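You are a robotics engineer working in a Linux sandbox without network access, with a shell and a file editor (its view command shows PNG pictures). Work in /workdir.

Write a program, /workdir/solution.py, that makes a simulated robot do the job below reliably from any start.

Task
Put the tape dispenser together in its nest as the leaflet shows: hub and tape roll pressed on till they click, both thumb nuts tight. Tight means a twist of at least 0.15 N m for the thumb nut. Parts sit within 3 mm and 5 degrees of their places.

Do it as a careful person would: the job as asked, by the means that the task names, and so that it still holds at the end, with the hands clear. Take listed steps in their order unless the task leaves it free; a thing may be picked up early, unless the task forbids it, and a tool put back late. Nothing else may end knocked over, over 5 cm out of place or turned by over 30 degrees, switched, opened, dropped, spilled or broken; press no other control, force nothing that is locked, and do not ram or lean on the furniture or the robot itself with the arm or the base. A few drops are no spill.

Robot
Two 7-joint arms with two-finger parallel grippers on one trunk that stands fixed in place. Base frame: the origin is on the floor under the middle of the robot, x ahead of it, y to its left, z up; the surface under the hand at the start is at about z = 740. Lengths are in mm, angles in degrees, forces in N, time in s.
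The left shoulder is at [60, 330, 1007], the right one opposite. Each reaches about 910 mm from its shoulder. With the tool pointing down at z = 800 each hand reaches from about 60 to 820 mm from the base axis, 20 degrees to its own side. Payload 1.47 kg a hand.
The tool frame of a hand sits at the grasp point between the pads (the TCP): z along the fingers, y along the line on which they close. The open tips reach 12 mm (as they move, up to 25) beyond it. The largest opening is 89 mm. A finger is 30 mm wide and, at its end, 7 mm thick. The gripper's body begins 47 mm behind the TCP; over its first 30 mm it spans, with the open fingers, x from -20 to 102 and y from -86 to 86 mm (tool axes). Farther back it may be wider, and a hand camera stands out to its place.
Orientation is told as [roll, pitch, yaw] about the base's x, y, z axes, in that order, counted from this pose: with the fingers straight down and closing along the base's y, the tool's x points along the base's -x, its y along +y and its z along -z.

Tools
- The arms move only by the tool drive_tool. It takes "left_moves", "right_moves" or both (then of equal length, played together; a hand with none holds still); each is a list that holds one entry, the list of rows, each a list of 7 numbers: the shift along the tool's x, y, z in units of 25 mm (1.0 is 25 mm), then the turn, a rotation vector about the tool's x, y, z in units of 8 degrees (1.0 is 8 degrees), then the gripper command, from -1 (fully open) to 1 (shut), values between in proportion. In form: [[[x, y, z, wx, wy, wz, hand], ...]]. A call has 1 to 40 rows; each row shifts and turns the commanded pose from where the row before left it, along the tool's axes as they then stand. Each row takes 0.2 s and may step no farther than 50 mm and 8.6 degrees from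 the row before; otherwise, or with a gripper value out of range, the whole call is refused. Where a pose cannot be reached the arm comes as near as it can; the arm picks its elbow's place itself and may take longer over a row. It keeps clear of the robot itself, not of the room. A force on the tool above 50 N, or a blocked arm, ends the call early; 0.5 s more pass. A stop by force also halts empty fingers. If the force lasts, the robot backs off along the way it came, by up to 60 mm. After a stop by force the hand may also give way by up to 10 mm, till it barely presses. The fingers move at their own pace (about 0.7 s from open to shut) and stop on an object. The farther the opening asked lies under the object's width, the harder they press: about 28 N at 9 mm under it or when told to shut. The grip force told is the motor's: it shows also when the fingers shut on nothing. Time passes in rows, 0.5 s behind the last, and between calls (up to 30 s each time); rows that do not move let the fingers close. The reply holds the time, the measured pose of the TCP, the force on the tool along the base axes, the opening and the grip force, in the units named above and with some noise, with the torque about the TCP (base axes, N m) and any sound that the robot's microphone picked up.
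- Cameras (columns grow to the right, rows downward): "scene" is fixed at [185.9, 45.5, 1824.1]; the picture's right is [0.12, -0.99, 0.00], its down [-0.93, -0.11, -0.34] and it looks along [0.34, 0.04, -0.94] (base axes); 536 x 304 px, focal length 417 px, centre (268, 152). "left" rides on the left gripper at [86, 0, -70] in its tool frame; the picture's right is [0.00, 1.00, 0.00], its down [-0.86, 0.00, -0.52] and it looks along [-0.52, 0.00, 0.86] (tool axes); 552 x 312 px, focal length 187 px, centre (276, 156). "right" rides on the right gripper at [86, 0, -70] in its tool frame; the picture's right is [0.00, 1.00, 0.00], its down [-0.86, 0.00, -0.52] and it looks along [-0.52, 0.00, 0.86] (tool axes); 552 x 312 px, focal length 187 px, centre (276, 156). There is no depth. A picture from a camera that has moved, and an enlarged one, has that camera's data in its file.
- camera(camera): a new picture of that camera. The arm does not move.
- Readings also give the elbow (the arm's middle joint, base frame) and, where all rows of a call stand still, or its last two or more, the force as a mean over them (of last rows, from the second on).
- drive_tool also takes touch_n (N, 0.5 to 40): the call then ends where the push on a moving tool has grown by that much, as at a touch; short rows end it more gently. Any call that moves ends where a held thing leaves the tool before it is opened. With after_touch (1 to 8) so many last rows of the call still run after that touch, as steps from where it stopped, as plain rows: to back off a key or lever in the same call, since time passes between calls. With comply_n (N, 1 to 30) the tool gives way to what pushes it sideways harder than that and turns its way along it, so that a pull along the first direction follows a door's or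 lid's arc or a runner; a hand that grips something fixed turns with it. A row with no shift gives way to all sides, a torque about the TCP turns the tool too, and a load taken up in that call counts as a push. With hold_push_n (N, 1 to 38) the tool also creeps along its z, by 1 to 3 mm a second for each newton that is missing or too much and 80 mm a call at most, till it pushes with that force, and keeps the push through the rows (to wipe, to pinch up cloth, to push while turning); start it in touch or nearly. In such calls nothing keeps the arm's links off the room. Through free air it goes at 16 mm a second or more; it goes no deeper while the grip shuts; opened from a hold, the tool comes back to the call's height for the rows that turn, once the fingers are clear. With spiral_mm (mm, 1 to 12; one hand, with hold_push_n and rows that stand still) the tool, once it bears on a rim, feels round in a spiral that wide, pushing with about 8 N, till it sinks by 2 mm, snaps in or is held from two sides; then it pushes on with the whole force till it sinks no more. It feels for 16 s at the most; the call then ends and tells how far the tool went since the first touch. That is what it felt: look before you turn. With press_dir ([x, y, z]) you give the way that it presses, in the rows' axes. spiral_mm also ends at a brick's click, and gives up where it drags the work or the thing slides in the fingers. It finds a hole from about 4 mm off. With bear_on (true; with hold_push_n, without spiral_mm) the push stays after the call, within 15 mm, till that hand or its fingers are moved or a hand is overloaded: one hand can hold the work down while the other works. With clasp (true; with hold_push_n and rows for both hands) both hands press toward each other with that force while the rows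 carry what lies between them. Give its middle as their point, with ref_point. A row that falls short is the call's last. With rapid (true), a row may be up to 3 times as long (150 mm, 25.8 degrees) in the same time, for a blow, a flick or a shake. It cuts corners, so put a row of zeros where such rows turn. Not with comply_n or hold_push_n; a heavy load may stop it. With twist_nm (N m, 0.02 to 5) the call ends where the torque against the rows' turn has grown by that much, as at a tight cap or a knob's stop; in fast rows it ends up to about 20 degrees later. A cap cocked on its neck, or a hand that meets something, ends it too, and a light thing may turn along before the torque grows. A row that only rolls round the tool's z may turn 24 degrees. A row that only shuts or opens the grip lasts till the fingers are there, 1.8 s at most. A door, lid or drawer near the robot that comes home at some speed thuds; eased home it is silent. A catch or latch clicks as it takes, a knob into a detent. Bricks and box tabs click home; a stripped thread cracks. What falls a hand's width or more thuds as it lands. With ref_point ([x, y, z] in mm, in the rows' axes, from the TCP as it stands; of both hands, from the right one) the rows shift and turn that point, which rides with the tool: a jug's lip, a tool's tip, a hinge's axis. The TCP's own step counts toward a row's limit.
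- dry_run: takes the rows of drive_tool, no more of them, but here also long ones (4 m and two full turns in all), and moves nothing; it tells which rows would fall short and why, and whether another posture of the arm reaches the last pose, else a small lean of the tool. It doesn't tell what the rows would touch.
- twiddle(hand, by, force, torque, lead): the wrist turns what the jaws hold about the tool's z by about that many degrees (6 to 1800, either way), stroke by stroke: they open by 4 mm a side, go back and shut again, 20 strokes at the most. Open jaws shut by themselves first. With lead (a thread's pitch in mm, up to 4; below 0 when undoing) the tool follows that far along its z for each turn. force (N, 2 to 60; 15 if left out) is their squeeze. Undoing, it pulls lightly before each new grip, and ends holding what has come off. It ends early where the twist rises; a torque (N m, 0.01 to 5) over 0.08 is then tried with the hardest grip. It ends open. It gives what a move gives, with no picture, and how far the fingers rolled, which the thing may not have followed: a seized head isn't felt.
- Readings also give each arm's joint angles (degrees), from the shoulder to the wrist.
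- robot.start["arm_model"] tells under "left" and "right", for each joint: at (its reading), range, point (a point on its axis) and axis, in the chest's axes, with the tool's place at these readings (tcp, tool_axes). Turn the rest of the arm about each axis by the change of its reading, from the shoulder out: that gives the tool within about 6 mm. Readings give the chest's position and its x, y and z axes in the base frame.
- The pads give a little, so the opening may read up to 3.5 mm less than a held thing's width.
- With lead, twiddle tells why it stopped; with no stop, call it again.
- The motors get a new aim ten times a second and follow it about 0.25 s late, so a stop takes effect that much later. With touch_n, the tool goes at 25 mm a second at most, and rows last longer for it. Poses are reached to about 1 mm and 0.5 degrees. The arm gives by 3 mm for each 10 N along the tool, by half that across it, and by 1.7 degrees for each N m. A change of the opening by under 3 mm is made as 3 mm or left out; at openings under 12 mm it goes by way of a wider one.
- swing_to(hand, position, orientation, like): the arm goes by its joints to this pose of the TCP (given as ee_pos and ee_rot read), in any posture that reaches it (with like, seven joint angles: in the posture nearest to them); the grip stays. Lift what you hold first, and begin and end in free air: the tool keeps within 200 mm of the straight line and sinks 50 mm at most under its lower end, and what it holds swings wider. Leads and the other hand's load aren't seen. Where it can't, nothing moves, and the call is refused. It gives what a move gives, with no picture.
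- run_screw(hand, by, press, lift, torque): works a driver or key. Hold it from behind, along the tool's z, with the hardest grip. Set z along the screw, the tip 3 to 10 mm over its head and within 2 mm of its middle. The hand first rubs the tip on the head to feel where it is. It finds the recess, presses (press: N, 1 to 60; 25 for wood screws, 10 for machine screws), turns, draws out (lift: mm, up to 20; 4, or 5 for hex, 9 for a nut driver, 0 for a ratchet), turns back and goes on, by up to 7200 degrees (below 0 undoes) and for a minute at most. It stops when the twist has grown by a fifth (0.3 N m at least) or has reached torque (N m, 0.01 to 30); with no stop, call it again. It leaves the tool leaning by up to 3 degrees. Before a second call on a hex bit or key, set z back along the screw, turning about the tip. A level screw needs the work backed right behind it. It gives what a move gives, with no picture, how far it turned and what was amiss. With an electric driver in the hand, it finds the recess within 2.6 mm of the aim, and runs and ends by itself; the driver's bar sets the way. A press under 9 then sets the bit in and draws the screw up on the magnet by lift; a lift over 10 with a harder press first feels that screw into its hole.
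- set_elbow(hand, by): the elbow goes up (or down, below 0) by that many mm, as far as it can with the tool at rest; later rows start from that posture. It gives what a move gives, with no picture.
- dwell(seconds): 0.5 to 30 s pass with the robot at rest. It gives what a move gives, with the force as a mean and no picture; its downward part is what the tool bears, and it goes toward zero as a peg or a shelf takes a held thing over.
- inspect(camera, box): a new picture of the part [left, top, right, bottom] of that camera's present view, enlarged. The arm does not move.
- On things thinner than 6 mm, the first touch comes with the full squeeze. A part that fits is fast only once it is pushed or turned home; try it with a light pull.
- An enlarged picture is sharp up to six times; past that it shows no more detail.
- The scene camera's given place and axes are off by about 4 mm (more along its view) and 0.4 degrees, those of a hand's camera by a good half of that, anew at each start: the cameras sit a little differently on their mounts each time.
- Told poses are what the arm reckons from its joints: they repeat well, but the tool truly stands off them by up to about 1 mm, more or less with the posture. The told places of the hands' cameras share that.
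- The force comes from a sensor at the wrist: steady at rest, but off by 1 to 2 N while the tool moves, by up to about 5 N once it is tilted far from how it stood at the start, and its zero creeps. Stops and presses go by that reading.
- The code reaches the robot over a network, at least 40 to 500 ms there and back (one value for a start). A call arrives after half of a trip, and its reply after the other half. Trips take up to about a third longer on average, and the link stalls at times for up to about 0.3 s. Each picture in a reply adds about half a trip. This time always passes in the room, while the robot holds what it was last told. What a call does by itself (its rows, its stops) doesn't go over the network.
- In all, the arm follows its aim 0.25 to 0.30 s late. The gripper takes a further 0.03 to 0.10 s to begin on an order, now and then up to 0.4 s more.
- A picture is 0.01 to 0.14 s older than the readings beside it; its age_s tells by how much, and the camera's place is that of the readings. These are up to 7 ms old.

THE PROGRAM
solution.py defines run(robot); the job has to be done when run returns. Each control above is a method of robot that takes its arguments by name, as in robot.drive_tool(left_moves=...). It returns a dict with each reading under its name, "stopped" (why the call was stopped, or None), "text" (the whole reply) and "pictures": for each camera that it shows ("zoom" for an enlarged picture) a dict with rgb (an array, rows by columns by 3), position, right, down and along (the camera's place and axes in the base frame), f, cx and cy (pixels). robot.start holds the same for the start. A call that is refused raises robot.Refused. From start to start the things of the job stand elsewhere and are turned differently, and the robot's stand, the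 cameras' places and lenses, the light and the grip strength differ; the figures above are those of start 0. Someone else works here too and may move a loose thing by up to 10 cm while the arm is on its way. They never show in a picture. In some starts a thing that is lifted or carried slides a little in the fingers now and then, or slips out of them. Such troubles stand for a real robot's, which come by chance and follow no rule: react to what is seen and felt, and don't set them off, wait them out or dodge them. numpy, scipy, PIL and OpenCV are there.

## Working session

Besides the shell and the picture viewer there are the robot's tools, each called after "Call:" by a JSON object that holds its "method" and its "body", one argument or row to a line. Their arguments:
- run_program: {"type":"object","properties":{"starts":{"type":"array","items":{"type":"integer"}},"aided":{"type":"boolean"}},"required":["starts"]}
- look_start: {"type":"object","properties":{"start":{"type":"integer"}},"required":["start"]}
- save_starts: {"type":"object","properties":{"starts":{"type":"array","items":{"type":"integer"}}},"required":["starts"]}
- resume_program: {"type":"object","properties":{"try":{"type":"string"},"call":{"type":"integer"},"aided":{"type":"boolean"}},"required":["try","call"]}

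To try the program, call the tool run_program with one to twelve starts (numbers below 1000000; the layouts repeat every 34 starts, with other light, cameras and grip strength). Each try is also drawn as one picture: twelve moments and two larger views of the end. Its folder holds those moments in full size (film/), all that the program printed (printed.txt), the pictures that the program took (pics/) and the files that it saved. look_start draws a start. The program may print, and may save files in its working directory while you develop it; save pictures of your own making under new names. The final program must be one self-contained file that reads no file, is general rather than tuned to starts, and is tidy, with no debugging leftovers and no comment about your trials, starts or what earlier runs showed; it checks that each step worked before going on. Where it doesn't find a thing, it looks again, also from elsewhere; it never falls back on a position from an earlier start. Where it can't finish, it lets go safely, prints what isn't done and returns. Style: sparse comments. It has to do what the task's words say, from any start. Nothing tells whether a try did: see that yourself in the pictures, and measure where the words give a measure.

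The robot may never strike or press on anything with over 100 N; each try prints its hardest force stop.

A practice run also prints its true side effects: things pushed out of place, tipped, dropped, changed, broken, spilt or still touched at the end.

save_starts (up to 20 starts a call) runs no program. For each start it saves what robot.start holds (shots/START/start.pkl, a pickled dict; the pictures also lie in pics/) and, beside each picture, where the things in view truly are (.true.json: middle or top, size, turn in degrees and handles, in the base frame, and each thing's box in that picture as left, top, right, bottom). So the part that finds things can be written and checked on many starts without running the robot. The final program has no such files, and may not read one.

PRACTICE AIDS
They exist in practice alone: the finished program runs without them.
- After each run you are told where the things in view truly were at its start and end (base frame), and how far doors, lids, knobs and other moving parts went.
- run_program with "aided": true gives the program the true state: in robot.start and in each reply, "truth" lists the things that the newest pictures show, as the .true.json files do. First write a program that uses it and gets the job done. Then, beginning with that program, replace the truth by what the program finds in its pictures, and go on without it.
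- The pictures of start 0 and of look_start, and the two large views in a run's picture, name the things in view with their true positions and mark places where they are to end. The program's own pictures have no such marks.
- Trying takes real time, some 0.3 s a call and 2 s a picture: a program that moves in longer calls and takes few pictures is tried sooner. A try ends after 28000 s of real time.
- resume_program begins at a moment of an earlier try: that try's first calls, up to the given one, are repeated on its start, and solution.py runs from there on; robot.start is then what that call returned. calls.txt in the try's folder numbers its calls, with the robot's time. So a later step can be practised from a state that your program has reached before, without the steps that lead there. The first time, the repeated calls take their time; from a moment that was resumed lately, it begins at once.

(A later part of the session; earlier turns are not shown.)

```bash
cd /workdir; cat src/e_job.py
```

```text
# ---------------------------------------------------------------- the job

Grip = namedtuple("Grip", "point along width play")
Plan = namedtuple("Plan", "cost arm grip hold opening start goal")


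def cover_grip(angle, radius=53.8, z=41, width=4.7):
    return Grip((*arc(radius, angle, angle, 1, COVER_AXIS)[0], z), angle + 90, width, 5)


# Where the fingertips take each part, the heading of the held faces, their distance and the room to let go.
GRIPS = {FRAME: [Grip((-75.2, 22.5, 33), 51, 5.9, 8)],
         HUB: [Grip((0, 0, 18), 0, 19.5, 8)],
         TAPE: [Grip((0, side * 42, 30), 0, 15, 8) for side in (1, -1)],
         SLEEVE: [Grip((0, 0, 30), 0, 13, 5)],
         ROLLER: [Grip((0, 0, 28), 0, 28, 6)],
         COVER: [cover_grip(angle) for angle in (80, 95, 65, 105, 50)],
         PLATE: [Grip((*RIB_MIDDLE, 5), RIB_HEADING, 12, 8), Grip((*RIB_MIDDLE, 5), RIB_HEADING + 90, 30, 6)],
         NUT: [Grip((0, 0, 2.5), 0, 23, 4)]}
# The grip on a toppled part, and how far past its point a corner of the fingers reaches.
RIGHTING = {SLEEVE: (Grip((0, 0, 28), 0, 13, 5), 4.8), ROLLER: (Grip((0, 0, 28), 0, 28, 6), 12),
            COVER: (cover_grip(30, 54.4, 32, 3.2), 10), NUT: (Grip((0, 0, 2.5), 0, 23, 4), 9.8)}
# Each part with its seat in the frame, in the leaflet's order.
STEPS = [(FRAME, (0, 0, 0)), (HUB, (0, 0, 5.7)), (TAPE, (0, 0, 7.7)), (SLEEVE, (*PIN, 5.7)), (ROLLER, (*STUD_A, 5.7)),
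         (COVER, (*np.negative(COVER_AXIS), 5.7)), (PLATE, (*PLATE_AT, 57)),
         (NUT, (*STUD_A, 60.5)), (NUT, (*STUD_B, 60.5))]
# How far over its seat a part meets its post, and how far over it the fingers let it go.
ENTRY = {FRAME: 5, HUB: 35.5, TAPE: 36, SLEEVE: 49.5, ROLLER: 67.5, COVER: 67.5, PLATE: 16, NUT: 12.5}
RELEASE = {FRAME: 0, HUB: 2, TAPE: 7, SLEEVE: 0, ROLLER: 0, COVER: 10, PLATE: 2, NUT: 7}
CLEAR_Z = TABLE_Z + 12 + STUD_TOP + 15
THREAD = 6  # turns of 1 mm that a thumb nut runs down
TIGHT = 0.18
GOOD_MATCH = 0.5


def plain_holds(grips, both_ways=True):
    """Ways to hold a part from above, as (cost, grip, tool pose in the grips' frame), the cheapest first."""
    found, yaws = [], (0, 180) if both_ways else (0,)
    for (rank, grip), yaw, tilt in product(enumerate(grips), yaws, (0, 10, -10, 20, -20, 28, 36, 44, 52)):
        low = 15 * np.sin(np.radians(tilt))
        T = pointing_down(grip.point, grip.along + yaw, tilt) @ pose((low, 0, -tip_reach(grip.width)))
        found.append((abs(tilt) + 2 * rank * both_ways, grip, raised(T, abs(low) - low ** 2 / 15)))
    return sorted(found, key=lambda hold: hold[0])


def shifting_holds(kind, rest):
    """Holds that move a toppled part as it lies: by its two ends or, if it is round, by its sides."""
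    lying = raised(kind.lying(rest, np.zeros(3), 0), -TABLE_Z)
    found = plain_holds([Grip((0, 0, 1.7), 0, GRIPS[kind][0].width, 6), Grip((0, 0, 1.7), 90, kind.height, 6)])
    if kind is COVER:
        wall, found = apply(lying, [cover_grip(angle).point for angle in (66, 110, 42, 130)]), []
        for slant in (0, 10, -10, 16, -16):  # a hand that leans sideways reaches farther, but one finger bites less
            finger = pose((0, np.sign(slant) * kind.height / 2, tip_reach(kind.height)))
            grips = [Grip((x, 0, 3 + abs(slant) / 5 if slant else max(z - 10, 3)), 0, kind.height, 6)
                     for x, _, z in wall if z > 1.2 * abs(slant)]
            found += [(cost + 6 * abs(slant), grip, T @ finger @ pose(R=turn((slant, 0, 0))) @ inv(finger))
                      for cost, grip, T in plain_holds(grips)]
    return [(cost, grip, inv(lying) @ T) for cost, grip, T in sorted(found, key=lambda hold: hold[0])]


def righting_holds(kind):
    """Slanted holds, with which a hand can have the part both lying and standing."""
    (grip, bite), found = RIGHTING[kind], []
    for yaw, tilt in product((0, 180) if kind.turns else (0,), (-44, -35, -27, 46, 55, 63, 70)):
        ahead = np.sign(tilt) * (bite - 15 * np.cos(np.radians(tilt)))
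        tip = flat_pose(*grip.point, grip.along + yaw) @ pointing_down((ahead, 0, 0), 0, tilt)
        found.append((0, grip, tip @ pose((0, 0, -tip_reach(grip.width)))))
    return found


def upending_holds():
    """Slanted holds that take an upside-down nut with one corner of the fingers, to stand it on its edge."""
    grip = GRIPS[NUT][0]
    return [(0, grip, NUT.flip @ pointing_down((-1, 0, 1.7), 0, tilt) @ pose((15, 0, -tip_reach(grip.width))))
            for tilt in (63, 55)]


def holds(kind, start, goal):
    if upside_down(goal):
        return [(cost, grip, kind.flip @ T) for cost, grip, T in plain_holds(GRIPS[kind], False)]
    if kind is NUT and upside_down(start):
        return upending_holds()
    if toppled(start) and kind in RIGHTING:
        return shifting_holds(kind, kind.rest_at(start)) if toppled(goal) else righting_holds(kind)
    return plain_holds(GRIPS[kind], bool(kind.turns))


def spins(kind, T):
    """The poses in which the part lies just as at T."""
    ends = [T] + [T @ kind.flip] * int(toppled(T) and kind in (SLEEVE, ROLLER))
    return [E @ flat_pose(0, 0, 0, yaw) for E in ends for yaw in range(0, 1 if kind.turns else 360, 15)]


class Thing:
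    def __init__(self, kind, seat=None):
        self.kind, self.seat, self.pose = kind, seat, None
        self.fitted, self.done, self.turned = False, False, 0

    @property
    def middle(self):
        return apply(self.pose, self.kind.middle)

    @property
    def corners(self):
        return apply(self.pose, self.kind.body.corners)


class Job:
    def __init__(self, robot):
        self.setbacks = (Trouble, robot.Refused, ValueError, cv2.error)
        self.arms = [Arm(robot, "left"), Arm(robot, "right")]
        self.parts = [Thing(kind, pose(seat)) for kind, seat in STEPS]
        self.frame, self.cover, self.plate = (thing for thing in self.parts if thing.kind in (FRAME, COVER, PLATE))
        self.nest = Thing(NEST)
        self.things = [self.nest, Thing(REST), *self.parts]
        self.leaflet = np.zeros((0, 3))

    def seat(self, thing):
        in_frame = self.frame.fitted and thing is not self.frame
        return (self.frame.pose if in_frame else self.nest.pose @ FRAME_IN_NEST) @ thing.seat

    def covers(self, *without):
        return [(t.pose, t.kind.body) for t in self.parts if t.fitted and t not in without]

    # ------------------------------------------------------------ getting about

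    def nearest(self, p, bias=40):
        """The arm nearest to p, with a bias for the one at work."""
        return min(self.arms, key=lambda arm: np.linalg.norm(arm.shoulder - p) + bias * same(arm.aim, arm.home))

    @staticmethod
    def aloft(T, gap=OPEN, load=None):
        """T, raised till the hand and the points it carries pass over everything."""
        low = min(lowest(T, gap), np.inf if load is None else apply(T, load)[:, 2].min())
        return raised(T, max(CLEAR_Z - low, 0))

    def travel(self, arm, T):
        """Goes to T over everything on the table, turning the hand well in front of the leaflet."""
        for other in self.arms:
            if other is not arm and T is not arm.home and not np.allclose(other.aim, other.home, atol=5):
                self.travel(other, other.home)
        load = apply(arm.held, arm.load.kind.body.corners) if arm.load else None
        ends = [self.aloft(E, arm.gap, load) for E in (arm.aim, T)]
        limit = self.leaflet[:, 0].min(initial=850) - 90
        inner = []
        if angle_between(T, arm.aim) > 30:
            inner = [pose((min(limit - E[0, 3], 0), 0, 0)) @ E for E in ends]
            erect = [self.aloft(straightened(E), arm.gap, load) for E in inner]
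            inner = [S if tilt_of(E) > 22 and arm.reaches(S) else E for E, S in zip(inner, erect)]
        route = [arm.aim, ends[0], *inner, ends[1], T]
        arm.move(*[B for A, B in zip(route, route[1:-1]) if not (same(A, B) or same(B, T))], T)
        if not arm.load and abs(arm.joints[2]) > 25:
            arm.swing(T)

    # ------------------------------------------------------------ looking

    def scan(self, arm, x, y, height=390):
        """A view down on the table round (x, y), from a place that neither folds nor stretches the arm."""
        for stand in range(int(np.clip(x, 490, 770)), 480, -10):
            T = pointing_down((stand, y, TABLE_Z + height), 0, 15 + heading((height, x - stand)))
            T = T @ pose(-arm.eye[:3, 3])
            if T[0, 3] < 600 or arm.reaches(T):
                break
        self.travel(arm, T)
        return arm.look(apply(T @ arm.eye, [(0, -72, 100), (0, 8, 100)]))

    def spot(self, views):
        """Updates the loose things that show in the views."""
        loose = [thing for thing in self.things if not thing.fitted]
        found = [(quality, kind, T, view.camera[:3, 3]) for kind in KINDS if any(t.kind is kind for t in loose)
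                 for view in views for quality, T in detect(view, kind) if quality > GOOD_MATCH]
        known = [thing for thing in self.things if thing.fitted]
        for quality, kind, T, eye in sorted(found, key=lambda f: -f[0]):
            points = apply(T, kind.patch.corners[::4])
            if any(t.kind.body.hit(apply(inv(t.pose), eye), apply(inv(t.pose), points), 1.3).mean() > 0.6
                   for t in known if t.kind.colour != "wood" or kind.colour == "wood"):
                continue
            middle = apply(T, kind.middle)
            twice = distance_to([t.middle for t in known if t.kind is kind], middle) < kind.radius
            if twice or behind(self.leaflet, eye, middle) or abs(middle[1]) > 640:
                continue
            moves = [(25 if t.pose is None else np.linalg.norm(t.middle - middle), k)
                     for k, t in enumerate(loose) if t.kind is kind]
            if moves and (min(moves)[0] <= 25 or (quality > 0.7 and min(moves)[0] < 130)):
                known.append(loose.pop(min(moves)[1]))
                known[-1].pose = T
                note("spot", kind.name, quality, T)

    def survey(self):
        """Finds the nest, the leaflet and the parts, and how each camera sits."""
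        views = [self.scan(arm, x, y * arm.sign) for arm in self.arms
                 for x, y in ((410, 300), (590, 300), (750, 300), (720 if arm.sign > 0 else 450, 0))]
        self.leaflet = find_leaflet(views)
        for x, y in ((600, 0), (530, -100), (670, -100), (670, 120), (530, 120)):
            views.append(self.scan(self.arms[y <= 0], x, y))
            quality, nest = max((f for view in views for f in detect(view, NEST)), key=lambda f: f[0], default=(0, 0))
            if quality > GOOD_MATCH:
                break
        else:
            raise Trouble("the nest was not found")
        self.nest.pose, self.nest.fitted = nest, True
        for arm in self.arms[::-1]:
            away, close = self.nest.middle - arm.shoulder, []
            x, y, _ = self.nest.middle - unit(away * (1, 1, 0)) * max(np.hypot(*away[:2]) - 650, 0)
            for roll, height in ((90, 250), (90, 150), (0, 150), (-90, 150), (-90, 250)):
                self.travel(arm, pointing_down((x, y, TABLE_Z + height), heading(away) + roll))
                close.append(arm.look(self.nest.corners))
            self.nest.pose = calibrate(arm.mount, self.nest.pose, close)
            note("calibrated", arm.side, arm.mount, self.nest.pose, np.mean([agreement(NEST.marks, self.nest.pose, view) for view in close]))
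            if np.mean([agreement(NEST.marks, self.nest.pose, view) for view in close]) < GOOD_MATCH:
                arm.mount[:] = 0
                raise Trouble(f"the {arm.side} camera does not make out the nest")
        self.spot(views)
        note("survey", self.leaflet.min(0, initial=9999), self.leaflet.max(0, initial=0), views=views, items=[(t.pose, t.kind) for t in self.things if t.pose is not None])

    def views_of(self, p, radius, covers=()):
        """Up to three views, from places well apart, down on what lies round the point p."""
        arm, options, eyes, views = self.nearest(p), [], [], []
        for x, y, roll, tilt in product(range(-200, 121, 40), range(-120, 121, 40), (0, 60, -60), (15, 30, 45)):
            eye = np.array([p[0] + x, p[1] + y, TABLE_Z + 250])
            T = pointing_down(eye, heading(eye - arm.shoulder) + roll, tilt) @ pose(-arm.eye[:3, 3])
            u, v, w = apply(inv(T @ arm.eye), p)
            if abs(u) < w and -0.55 * w < v < 0.1 * w:
                options.append((np.hypot(x, y) + abs(roll) + 2 * tilt, eye, T))
        for _, eye, T in sorted(options, key=lambda option: option[0]):
            if len(eyes) < 3 and distance_to(eyes, eye) > 75 and self.rate(arm, T, OPEN, self.leaflet, 10):
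                self.travel(arm, T)
                eyes.append(eye)
                views.append(arm.look(p + grid((radius, radius), (radius, radius))[:, :3], covers))
        return views

    def examine(self, kind, T):
        """Looks closely whether a part lies at about T. Gives the quality and its pose."""
        views = self.views_of(apply(T, kind.middle), kind.radius + 5)
        if len(views) < 2:
            return 0, T
        quality, T = fit_freely(kind, T, views)
        note("examine", kind.name, quality, T, views=views, items=[(T, kind)])
        return quality, T

    def search(self, thing, near):
        """Looks for a part from one place after another, starting nearest to where it was."""
        kind, seat, thing.pose = thing.kind, self.seat(thing), None
        others = [(t.pose, t.kind.body) for t in self.parts if t.pose is not None and t.kind.colour == kind.colour]
        others += [(self.nest.pose, Shape((12, 17, *RIM)))] * (kind.colour == "grey")
        places = [(x, y) for x in (380, 510, 640, 770, 890) for y in range(-450, 451, 100)]
        views, tried, best = [], [], (0, None)
        guesses = [(1, raised(seat, 6))] if distance_to(near, seat[:3, 3]) < 60 else []
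        for x, y in sorted(places, key=lambda p: np.hypot(*(p - near[:2]))):
            views.append(self.scan(self.arms[int(y + 110 * np.sign(near[1]) < 0)], x, y, 350))
            self.spot(views[-1:])
            note("search", kind.name, x, y, views=views[-1:], items=[(t.pose, t.kind) for t in self.things if t.pose is not None])
            guesses += detect_fallen(views, kind, others, self.leaflet)
            guesses += [] if thing.pose is None else [(0.9, thing.pose)]
            thing.pose, enough = None, max(0.75 - 0.01 * len(views), 0.55)
            for quality, T in sorted(guesses, key=lambda guess: -guess[0]):
                fresh = distance_to(tried, apply(T, kind.middle)) > 4
                if fresh and best[0] < enough and quality > max(0.7 - 0.05 * len(views), 0.35):
                    tried.append(apply(T, kind.middle))
                    best = max(best, self.examine(kind, T), key=lambda found: found[0])
            quality, T = best
            if quality >= enough:
                off, slack = (inv(seat) @ T)[:3, 3], 20 if kind in (HUB, TAPE, NUT) else 2
                thing.fitted = np.hypot(*off[:2]) < 2 and off[2] < slack and lean(T) < 2 and not kind.turns
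< truncated lines 267-484 >
...ews=[view], items=[(T, kind)])
            if match > GOOD_MATCH - 0.15:
                thing.fitted = True
                thing.pose = flat_pose(*T[:2, 3], seat[2, 3], heading(T[:, 0])) if kind is FRAME else seat
                return T[2, 3] - seat[2, 3]
        thing.fitted, thing.turned = False, 0
        raise Trouble(f"the {kind.name} is not at its seat")

    def bring(self, thing, aside=False):
        """One pick of the part, which takes it to its seat or to a free spot on the way there. Where no hand
        gets at it, a neighbour is moved instead. Tells whether the part was moved."""
        goal = raised(self.seat(thing), RELEASE[thing.kind])
        plan = not (aside or toppled(thing.pose)) and self.plan(thing, thing.pose, [goal])
        relay = (not plan or plan.cost > 33 or lean(thing.pose) > 20) and self.relay(thing, goal)
        plan = relay or plan
        if not plan:
            near = [t for t in self.parts if t is not thing and not t.fitted and t.pose is not None
                    and distance_to(t.corners, thing.middle) < 80]
            if aside or not near:
                raise Trouble(f"no hand can take the {thing.kind.name}")
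            self.persist(lambda t: self.bring(t, True), min(near, key=lambda t: distance_to(t.corners, thing.middle)))
            return False
        note("plan", thing.kind.name, "relay" if relay else "", plan.cost, plan.arm.side, plan.grip.along, tilt_of(plan.hold), plan.opening, plan.goal)
        if not self.sight(thing, plan):
            return False
        self.pick(thing, plan)
        if relay:
            self.set_down(plan.arm, plan.goal)
            if np.allclose(plan.goal[2, :3], ON_END[2]):
                self.search(thing, thing.middle)
        else:
            self.insert(thing, plan)
            self.rise(thing)
        return True

    # ------------------------------------------------------------ driving home

    def stances(self, thing, tip, gap, step=15):
        """For each arm and heading, the cost and the pose of an upright hand with its fingertips at `tip`."""
        points = self.obstacles(thing, tip)
        for arm in self.arms:
            ahead = heading(tip - arm.shoulder)
            poses = [pointing_down(tip + tip_reach(gap) * UP, ahead + roll) for roll in range(-135, 136, step)]
            yield arm, [(self.rate(arm, T, gap, points, 2, 40), T) for T in poses]

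    def press_home(self, thing):
        kind = thing.kind
        gap = 0 if kind is HUB else OPEN
        top = apply(thing.pose, UP * kind.height)
        options = [(cost + np.linalg.norm(T - arm.aim) / 100, arm, T)
                   for arm, rated in self.stances(thing, top, gap) for cost, T in rated if cost]
        if not options:
            raise Lost(f"no hand can press the {kind.name}")
        _, arm, T = min(options, key=lambda option: option[0])

        def clicked():
            return any(sound in a.heard for a in self.arms for sound in ("snap", "click"))

        self.travel(arm, self.aloft(T))
        arm.jaws(gap)
        arm.settle(raised(T, 24))
        if arm.feel(-32 * UP, 4, 3):
            raise Trouble(f"the {kind.name} is not where it was put")
        note("top", arm.tool[2, 3] - T[2, 3])
        arm.press(clicked)
        note("pressed", clicked(), arm.tool[2, 3] - T[2, 3])
        self.let_go(arm)
        if not clicked():
            raise Trouble(f"the {kind.name} has not clicked")

    def seated(self):
        """Measures where the assembled dispenser is. Tells whether it sits in the nest."""
        views = self.views_of(self.nest.middle, 135)
        nest, _ = fit(NEST.marks, self.nest.pose, views, (1, 1, 1, 0, 0, 0.2))
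        T, _ = fit(ASSEMBLED_MARKS[1:], raised(self.seat(self.frame), 2), views, (9, 9, 3, 0, 0, 0), 3,
                   tries=grid((60, 1.5), (60, 1.5)))
        T = max((T @ flat_pose(0, 0, 0, yaw) for yaw in range(-100, 100)),
                key=lambda F: sum(agreement(ASSEMBLED_MARKS[:1], F, view) for view in views))
        T, match = fit(ASSEMBLED_MARKS, T, views, (2, 2, 2, 1, 1, 2))
        off = np.abs(apply(inv(nest @ FRAME_IN_NEST) @ T, FRAME.body.corners) - FRAME.body.corners).max()
        note("seated", inv(self.nest.pose) @ nest, inv(nest @ FRAME_IN_NEST) @ T, off, match, views=views, shapes=[(T, s.source) for s, _ in ASSEMBLED_MARKS])
        if match.mean() < GOOD_MATCH - 0.1:
            raise Trouble("the dispenser was not found")
        for thing in self.parts:
            if thing.fitted:
                thing.pose = (self.seat(self.frame) if off < 2.8 else T) @ thing.seat
        return off < 2.8

    def reseat(self, plate):
        """Tells whether the dispenser sits in the nest. If it rides on the rim, it is set back by the plate's rib."""
        if self.seated():
            return True
        plan = self.plan(plate, plate.pose, [self.seat(self.frame) @ plate.seat])
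        if not plan:
            raise Trouble("no hand can put the dispenser back into its nest")
        arm = plan.arm
        note("plan", "dispenser", plan.cost, plan.arm.side, plan.grip.along, tilt_of(plan.hold), plan.opening, plan.goal)
        self.travel(arm, self.aloft(plan.start @ plan.hold))
        self.pick(plate, plan)
        arm.load, home = None, plan.goal @ inv(arm.held)
        arm.settle(raised(home, 7))
        arm.feel(-9 * UP, 8, 2.5)
        note("down", inv(home) @ arm.tool, arm.force)
        if arm.tool[2, 3] > home[2, 3] + 2:
            arm.spiral()
            note("spiral", inv(home) @ arm.tool, arm.force)
        self.let_go(arm, plan.grip.play)
        return False

    def tighten(self, nut):
        """Runs the nut down in strokes that keep the fingers clear of the plate's rib, till it is tight."""
        if nut.turned:
            self.persist(self.reseat, self.plate)
            self.rise(nut)
        grip = GRIPS[NUT][0]
        gap = grip.width + grip.play
        arcs = [(arm, [T for _, T in run]) for arm, rated in self.stances(nut, apply(nut.pose, 4 * UP), gap, 3)
                for free, run in groupby(rated, lambda r: bool(r[0])) if free]
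        arm, arc_poses = max(arcs, key=lambda a: min(len(a[1]), 49) - abs(a[0].roll(a[1][len(a[1]) // 2])) / 100
                             - np.linalg.norm(a[1][0] - a[0].aim) / 200)
        middle, stroke = arc_poses[len(arc_poses) // 2], min(3 * (len(arc_poses) - 1), 144)
        self.travel(arm, self.aloft(middle))
        first = middle @ flat_pose(0, 0, 0, -stroke / 2)

        def thread_left():
            return max(THREAD - nut.turned / 360, 0)

        def twist(angle, step, torque):
            """One stroke. Tells whether it met that torque."""
            nonlocal first
            unloaded = arm.force
            arm.jaws(0)
            free = arm.play([arm.aim @ flat_pose(0, 0, a / 360, a) for a in steps(0, angle, step)], twist_nm=torque)
            angle = turn_vector(first[:3, :3].T @ arm.tool[:3, :3])[2]
            nut.turned += angle
            note("stroke", nut.turned, angle, free, arm.force - unloaded, arm.gap, arm.heard)
            if abs(arm.gap - grip.width) > 3 or not (free or "torque" in arm.stopped):
                raise Trouble("the thumb nut has jumped")
            first = pose(0.1 * free * np.clip(arm.force - unloaded, -3, 3) * (1, 1, 0)) @ first
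            arm.jaws(gap)
            arm.play([raised(first, thread_left()) @ flat_pose(0, 0, 0, a) for a in steps(angle, 0, 22)])
            return not free

        arm.asked_gap = gap + 2
        arm.settle(raised(first, 20))
        if not arm.feel((thread_left() - 20) * UP):
            raise Trouble("the fingers met something at the thumb nut")
        limit, tight = max(nut.turned + 180, (THREAD + 0.5) * 360), False
        while nut.turned < limit and not tight:
            if twist(stroke, 23 if thread_left() > 1 else 6, 0.12) and twist(30, 2, TIGHT):
                for _ in range(3):
                    twist(14, 2, 0.35)
                tight = twist(30, 2, TIGHT)
        self.let_go(arm)
        if not (tight and self.seated() and (self.rise(nut) < 2 or thread_left() < 0.5)):
            raise Trouble("the thumb nut does not get tight")

    def cover_angle(self, cover, arm):
        """How far the cover, which swings freely on its stud, stands out from its place."""
        above = apply(self.seat(cover), (0, 0, 150))
        self.travel(arm, pointing_down(above, heading(above - arm.shoulder)) @ pose((-50, 0, 0)))
        self.sight_seat(cover, arm)
        seat = self.seat(cover)
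        view = arm.look(apply(seat, COVER.body.corners), self.covers(self.frame, cover))
        T, _ = fit([(face(50, COVER_WALL), PLAIN)], seat, [view], (0.3, 0.3, 0.3, 0, 0, 4), 1,
                   seat @ pose((*COVER_EYE, 0)), grid(0, 0, 0, 0, 0, (8, 0.4)))
        note("cover", inv(seat) @ T, _, views=[view], shapes=[(T, face(50, COVER_WALL).source)])
        return heading((inv(seat) @ T)[:, 0])

    def nudge(self, cover, arm, angle, goal, gap=50):
        """Swings the cover from one angle to another with one pad: inward by its back, outward by its free end."""
        at, middle, yaw = (45, (56 - gap / 2, 0), 90) if angle > 0 else (22.5, (64.9 - 0.9 * angle, gap / 2), 0)
        eye = pose((*COVER_EYE, 0))
        hand = inv(eye) @ flat_pose(*COVER_AXIS, 44 + tip_reach(gap), at) @ pointing_down((*middle, 0), yaw)
        touch, end = (self.seat(cover) @ eye @ flat_pose(0, 0, 0, a) @ hand for a in (angle, goal))
        run_up, spin = touch[:3, :3] @ (2.5, 4, 0), flat_pose(0, 0, 0, 180 * (abs(arm.roll(end)) > 90))
        arm.asked_gap = gap
        self.travel(arm, self.aloft(pose(run_up) @ touch @ spin, gap))
        arm.settle(pose(run_up + 11 * UP) @ touch @ spin)
        arm.feel(-11 * UP, 6)
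        note("nudge down", inv(touch @ spin) @ arm.tool, arm.force)
        if arm.tool[2, 3] < touch[2, 3] + 3.5:
            arm.play(arm.line(arm.aim, touch @ spin, 2) + arm.line(touch @ spin, end @ spin, 1), touch_n=10)
            note("nudge", inv(end @ spin) @ arm.tool, arm.force)
            arm.withdraw(run_up)
        self.let_go(arm)

    def align_cover(self, cover):
        arm, goals = self.nearest(apply(cover.pose, cover_grip(45).point), 0), [0, 0]
        angle = self.cover_angle(cover, arm)
        for _ in range(6):
            if abs(angle) < 1.2:
                break
            inward = int(angle > 0)
            self.nudge(cover, arm, angle, goals[inward])
            angle = self.cover_angle(cover, arm)
            goals[inward] -= np.clip(angle, -1.5, 1.5)
        if abs(angle) >= 1.2:
            raise Trouble("the palm cover stands askew")

    # ------------------------------------------------------------ the whole

    def recover(self):
        """Frees the hands after a setback; a part that is still held goes back to where it lay."""
        for arm in self.arms:
            if not (arm.load and arm.gap < 1):
                arm.balked.append(arm.tool)
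            if arm.load and arm.gap > 1:
                arm.withdraw(10 * UP)
                self.set_down(arm, arm.load.pose)
            elif arm.load:
                arm.load.pose = arm.tool @ arm.held
            self.let_go(arm)

    def persist(self, step, thing):
        """Repeats a step on a part till it is through, finding the part anew after each setback."""
        near, setback, history = self.nest.middle, None, []
        for _ in range(16):
            try:
                if setback:
                    self.recover()
                if thing.pose is not None:
                    near = thing.middle
                if not thing.fitted and (setback or thing.pose is None):
                    setback = None
                    self.search(thing, near)
                    near = thing.middle
                if step(thing):
                    return
            except self.setbacks as trouble:
                note("TROUBLE", trouble, "" if isinstance(trouble, Trouble) else _tb.format_exc())
                setback = trouble
                history.append(str(trouble))
                if history.count(history[-1]) > 3:
                    break
        raise Lost(setback or f"the {thing.kind.name} could not be taken")

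    def clear_away(self, thing):
        """Takes a part out of the room that the dispenser needs."""
        room = Shape((0, 90, grown(FRAME_OUTLINE, 16)))
        points = apply(inv(self.seat(self.frame)) @ thing.pose, thing.kind.body.points)
        thing.fitted = False
        if not room.hit(1e4 * UP, points, 1).any():
            return True
        self.bring(thing, aside=True)
        return False

    def install(self, thing):
        if not thing.fitted:
            self.bring(thing)
        if thing.fitted:
            finish = {HUB: self.press_home, TAPE: self.press_home, COVER: self.align_cover, NUT: self.tighten}
            if thing.kind in finish:
                finish[thing.kind](thing)
            for arm in self.arms:
                arm.heard = ""
            thing.done = True
        return thing.done

    def touch_up(self, plate):
        """Tightening can shake the cover out of place, and putting that right can shift the dispenser."""
        self.align_cover(self.cover)
        self.cover.done = self.frame.done = self.reseat(plate)
        return self.frame.done

    def begin(self):
        for arm in self.arms:
            y = arm.sign * np.clip(arm.sign * arm.tool[1, 3], 300, 450)
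            arm.move(pose((400, y, TABLE_Z + 320), arm.tool[:3, :3]))
        for arm in self.arms:
            arm.swing(arm.home)
        self.survey()

    def do(self):
        try:
            self.begin()
        except self.setbacks:
            note("TROUBLE", _tb.format_exc())
            self.begin()
        for thing in self.parts[1:]:
            if thing.pose is not None or thing.kind is not NUT:  # a nut can lie hidden under the plate
                self.persist(self.clear_away, thing)
        for thing in self.parts:
            self.persist(self.install, thing)
        self.cover.done = self.frame.done = False
        self.persist(self.touch_up, self.plate)

    def park(self):
        """Puts down what is still held and takes the hands away."""
        for arm in sorted(self.arms, key=lambda a: not a.load):
            try:
                if arm.load:
                    self.recover()
                self.let_go(arm)
                self.travel(arm, arm.home)
            except self.setbacks as trouble:
                print(f"The {arm.side} arm is not parked: {trouble}.")


def run(robot):
    job = Job(robot)
    try:
        job.do()
    except (Lost, *job.setbacks) as trouble:
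        note("Lost:", trouble)
        print(f"Stopped: {trouble}.")
    job.park()
    left = [thing.kind.name for thing in job.parts if not thing.done]
    print(f"Not done: {', '.join(left)}." if left else "The dispenser is assembled.")
```

```bash
cd /workdir; ls runs | awk -F_ '{print $1}' | uniq -c | awk '{printf "%s(%s) ", $2, $1}'; echo; ls runs/110*; ls dev; cat src/b_parts.py
```

```text
002(1) 004(1) 005(1) 006(1) 007(1) 008(12) 009(1) 010(1) 011(1) 012(1) 013(1) 014(1) 015(1) 016(1) 017(2) 018(1) 019(12) 020(8) 021(3) 022(3) 023(8) 024(1) 025(12) 026(1) 027(12) 028(12) 029(12) 031(12) 032(12) 033(1) 034(1) 035(1) 036(1) 037(12) 038(12) 039(1) 040(1) 041(12) 042(12) 043(1) 044(1) 045(1) 046(1) 047(1) 048(1) 049(1) 050(1) 051(1) 052(1) 053(1) 054(1) 055(1) 056(1) 057(1) 058(1) 059(1) 060(1) 061(4) 062(6) 063(1) 064(1) 065(1) 066(1) 067(1) 068(1) 069(1) 070(1) 071(1) 072(1) 073(1) 074(1) 075(1) 076(1) 077(1) 078(1) 079(1) 080(1) 081(1) 082(1) 083(1) 084(1) 085(1) 086(1) 087(1) 088(1) 089(1) 090(1) 091(1) 092(1) 093(1) 094(1) 095(1) 096(1) 097(1) 098(1) 099(1) 100(1) 101(1) 102(1) 103(1) 104(1) 105(1) 106(1) 107(1) 108(1) 109(1) 110(1) 111(1) 112(4) 113(1) 114(1) 115(12) 
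calls.txt
film
film.png
log.txt
notes.pkl
pics
printed.txt
solution.py
a.png
a_geo_old.py
b.png
ba.py
base.py
body_b.py
body_leaf.py
body_lift.py
body_press.py
body_side.py
body_swap.py
c.png
cal4.pkl
cases.py
d.png
d1.py
drop_hook.py
dropbuild.sh
e2.sh
ed.py
edge.py
exp2.py
exp_head.py
exp_twist.py
f1.py
fake.py
head_t.py
head_w.py
head_x.py
head_y.py
head_z.py
layouts.pkl
lg.sh
lib.py
lp.py
m0.png
m1.png
m2.png
mc.pkl
mc.txt
mkres.py
mont.py
nuts.py
ortho.py
ramp.py
rings.py
s.sh
show.py
side.py
strip.py
sum.py
sv.py
t1.py
t10.py
t11.py
t12.py
t13.py
t14.py
t15.py
t16.py
t17.py
t18.py
t19.py
t2.py
t20.py
t21.py
t22.py
t23.py
t24.py
t25.py
t26.py
t27.py
t28.py
t29.py
t3.py
t4.py
t5.py
t6.py
t7.py
t8.py
t9.py
t9b.py
tab.py
tail_noplate.py
tail_true.py
tilt.py
tilt2.py
tw.py
two.py
two2.py
two3.py


# ---------------------------------------------------------------- the dispenser

TABLE_Z = 740.0
STUD_A, STUD_B, PIN, STOP_PIN = (-78, -33), (-43, 41), (-54, -45), (-26, 55)
STUD_TOP = 73
FRAME_OUTLINE = np.vstack([[(15.9, 43.2), (-26.25, 58.6), (-48.2, 49.9), (-77.4, 25.2), (-98.2, -5.5), (-88.5, -37.0),
                            (-84.75, -42.6), (-55.1, -52.1), (8.1, -45.2)], arc(46.1, -66, 58, 11)])
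FRAME_WALL = [(-95.5, -8.2), (-85.3, 4.5), (-75.5, 22.75), (-56.3, 38.7),
              (-59.0, 41.0), (-77.3, 24.7), (-87.2, 7.1), (-98.4, -6.0)]
PLATE_OUTLINE = np.array([(-31.7, -9.8), (-19.9, -19.7), (-20.8, -40.9), (-16.0, -45.7), (-8.2, -45.7),
                          (3.8, -35.8), (9.7, -20.0), (10.8, -3.5), (16.0, 17.6), (31.9, 33.5),
                          (30.9, 43.3), (24.3, 47.2), (16.4, 44.3), (-10.9, 21.0), (-21.1, 2.8)])
PLATE_HOLES = ((-12.0, -36.7), (23.0, 37.3))
COVER_AXIS, COVER_EYE = (0, -38), (-43, 3)
FRAME_IN_NEST = flat_pose(25.07, -4.91, 12)


def tube(z0, z1, outer, inner, at=(0, 0)):
    return z0, z1, circle(outer, at), circle(inner, at)


def face(z, *loops):
    return Shape((z - 0.1, z, *loops))


LIGHT, DARK, PLAIN = 1, -1, 0
UPRIGHT, ON_SIDE, ON_BACK, ON_HEAD = np.eye(3), turn((0, 90, 0)), turn((-90, 0, 0)), turn((0, 180, 0))
ARCHED, ON_END = (turn((90, 0, 0)) @ turn((0, 0, angle)) for angle in (7.7, 100))


class Kind:
    """A kind of thing. `body` is its bulk and `patch` what shows in its colour. `marks` are the outlines that
    fix its pose, each with what lies inside it: a colour, or LIGHT, DARK or PLAIN for a bare edge. It looks the
    same every `turns` degrees (0 if round), and `falls` are the ways it lies after a fall."""

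    def __init__(self, name, colour, body, marks=None, patch=None, turns=0, falls=()):
        self.name, self.colour, self.body, self.turns = name, colour, body, turns
        self.rests = [UPRIGHT, *falls]
        self.patch = patch or body
        self.marks = marks or [(self.patch, colour)]
        low, high = body.corners.min(0), body.corners.max(0)
        self.middle, self.height = (low + high) / 2, high[2]
        self.radius = np.linalg.norm(body.corners - self.middle, axis=1).max()
        self.flip = pose(self.height * UP, turn((0, 180, 0)))

    def lying(self, rest, at, yaw):
        """Its pose on the table, turned by `rest` and then by `yaw`, with its middle over `at`."""
        R = turn(yaw * UP) @ rest
        return pose((*(at - R @ self.middle)[:2], TABLE_Z - (self.body.corners @ R[2]).min()), R)

    def sunk(self, T):
        """How far it would reach below the table's top at pose T."""
        return TABLE_Z - apply(T, self.body.corners)[:, 2].min()

    def rest_at(self, T):
        return max(self.rests, key=lambda rest: rest[2] @ T[2, :3]) if toppled(T) else UPRIGHT

    def marks_at(self, T):
        return self.marks[:1] if toppled(T) else self.marks


BOARD = box(-99.9, 99.9, -79.9, 79.9)
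RIM = [grown(FRAME_OUTLINE, by) + FRAME_IN_NEST[:2, 3] for by in (11.1, 0.7)]
NEST = Kind("nest", "wood", Shape((0, 12, BOARD), (12, 17, *RIM)), turns=360,
            marks=[(face(12, BOARD), "wood")], patch=face(12, BOARD, RIM[0]) + face(12, RIM[1]))
REST = Kind("plate rest", "wood", turns=180,
            body=Shape((0, 4, box(-30, 30, -45, 45)), (4, 14, box(-30, 30, -26, -18)), (4, 14, box(-30, 30, 18, 26))))

FRAME_PLASTIC = Shape((5, 57, FRAME_WALL), (5, 41, circle(5, n=12)), (5, 20, circle(2.5, STOP_PIN, 8)))
FRAME_STEEL = Shape((5, 55, circle(2.5, PIN, 12)),
                    *[(5, z, circle(r, at, 12)) for at in (STUD_A, STUD_B) for z, r in ((57, 4), (STUD_TOP, 3))])
FRAME = Kind("frame", "orange", Shape((0, 5, FRAME_OUTLINE)) + FRAME_PLASTIC + FRAME_STEEL, turns=360,
             patch=Shape((0, 5, FRAME_OUTLINE)) + FRAME_PLASTIC)
NESTED_FRAME_MARKS = [(face(5, FRAME_OUTLINE) + FRAME_PLASTIC, LIGHT)]

HUB_STEPS = ((0, 2, 42.1), (2, 32, 37.3), (32, 35, 36.5), (35, 38, 35.7))
HUB = Kind("hub", "orange", Shape(*[tube(*step, 34) for step in HUB_STEPS], (0, 38, circle(10))),
           marks=[(Shape(*[(z0, z1, circle(r)) for z0, z1, r in HUB_STEPS]), "orange"), (face(38, circle(33.95)), DARK),
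                  (face(37.8, circle(9.85)), LIGHT), (face(36.9, circle(5.15)), DARK)])
TAPE = Kind("tape roll", "yellow", Shape(tube(0, 48, 49.4, 38)), patch=face(48, circle(49.2), circle(40.7)),
            marks=[(face(48, circle(49.2)), PLAIN), (face(48, circle(40.7)), PLAIN)],
            falls=[turn((0, 15, 0)), turn((0, 32, 0))])
SLEEVE = Kind("guide sleeve", "grey", Shape((0, 50, circle(6.5))), patch=face(50, circle(7)), falls=[ON_SIDE],
              marks=[(Shape((0.5, 49.5, circle(6.45))), PLAIN), (face(50, circle(6.15)), LIGHT),
                     (face(50, circle(3.93)), DARK)])
ROLLER = Kind("rubber roller", "grey", Shape((0, 50, circle(14))), falls=[ON_SIDE],
              marks=[(Shape((0.4, 49.7, circle(13.95))), PLAIN), (face(48.8, circle(4.32)), DARK)])
COVER_WALL = np.vstack([arc(56, 23.5, 130.7, 20, COVER_AXIS), arc(53.2, 130.7, 23.5, 20, COVER_AXIS)])
COVER = Kind("palm cover", "blue", Shape((0, 50, COVER_WALL), (0, 50, circle(7.35, COVER_EYE))), turns=360,
             falls=[ON_BACK, ARCHED])
RIB_MIDDLE, RIB_HEADING = (-3.0, 0.5), 64.7
RIB = apply(flat_pose(*RIB_MIDDLE, 0, RIB_HEADING), np.c_[box(-15, 15, -6, 6), np.zeros(4)])[:, :2]
PLATE = Kind("side plate", "blue", Shape((0, 4, PLATE_OUTLINE), (4, 13, RIB)), turns=360,
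             marks=[(Shape((0.4, 3.8, PLATE_OUTLINE), (3.8, 12, RIB)), "blue"),
                    (Shape(*[(3.7, 3.8, circle(3.6, hole)) for hole in PLATE_HOLES]), PLAIN)])
NUT = Kind("thumb nut", "grey", Shape((0, 12, circle(11.5))), falls=[ON_SIDE],
           marks=[(Shape((2.2, 11.4, circle(11.4))), PLAIN), (face(12, circle(3.2)), DARK)])
NUT_COLLAR = [(face(12, circle(8)), PLAIN)]  # shows only on a nut that lies upside down
PLATE_AT = np.subtract(STUD_A, PLATE_HOLES[0])
ASSEMBLED_MARKS = [(Shape((57.4, 60.8, PLATE_OUTLINE + PLATE_AT), (60.8, 69, RIB + PLATE_AT)), "blue"),
                   (face(55.7, circle(49.2)), PLAIN), (face(55.7, circle(40.7)), PLAIN)]
LEAFLET_WIDTH = 420
LEAFLET = np.array([(0.48 * z - 2, y, z) for z in steps(0, 270, 8)
                    for y in steps(-LEAFLET_WIDTH / 2 - 5, LEAFLET_WIDTH / 2 + 5, 8)])
KINDS = (NEST, REST, FRAME, HUB, TAPE, SLEEVE, ROLLER, COVER, PLATE, NUT)
```

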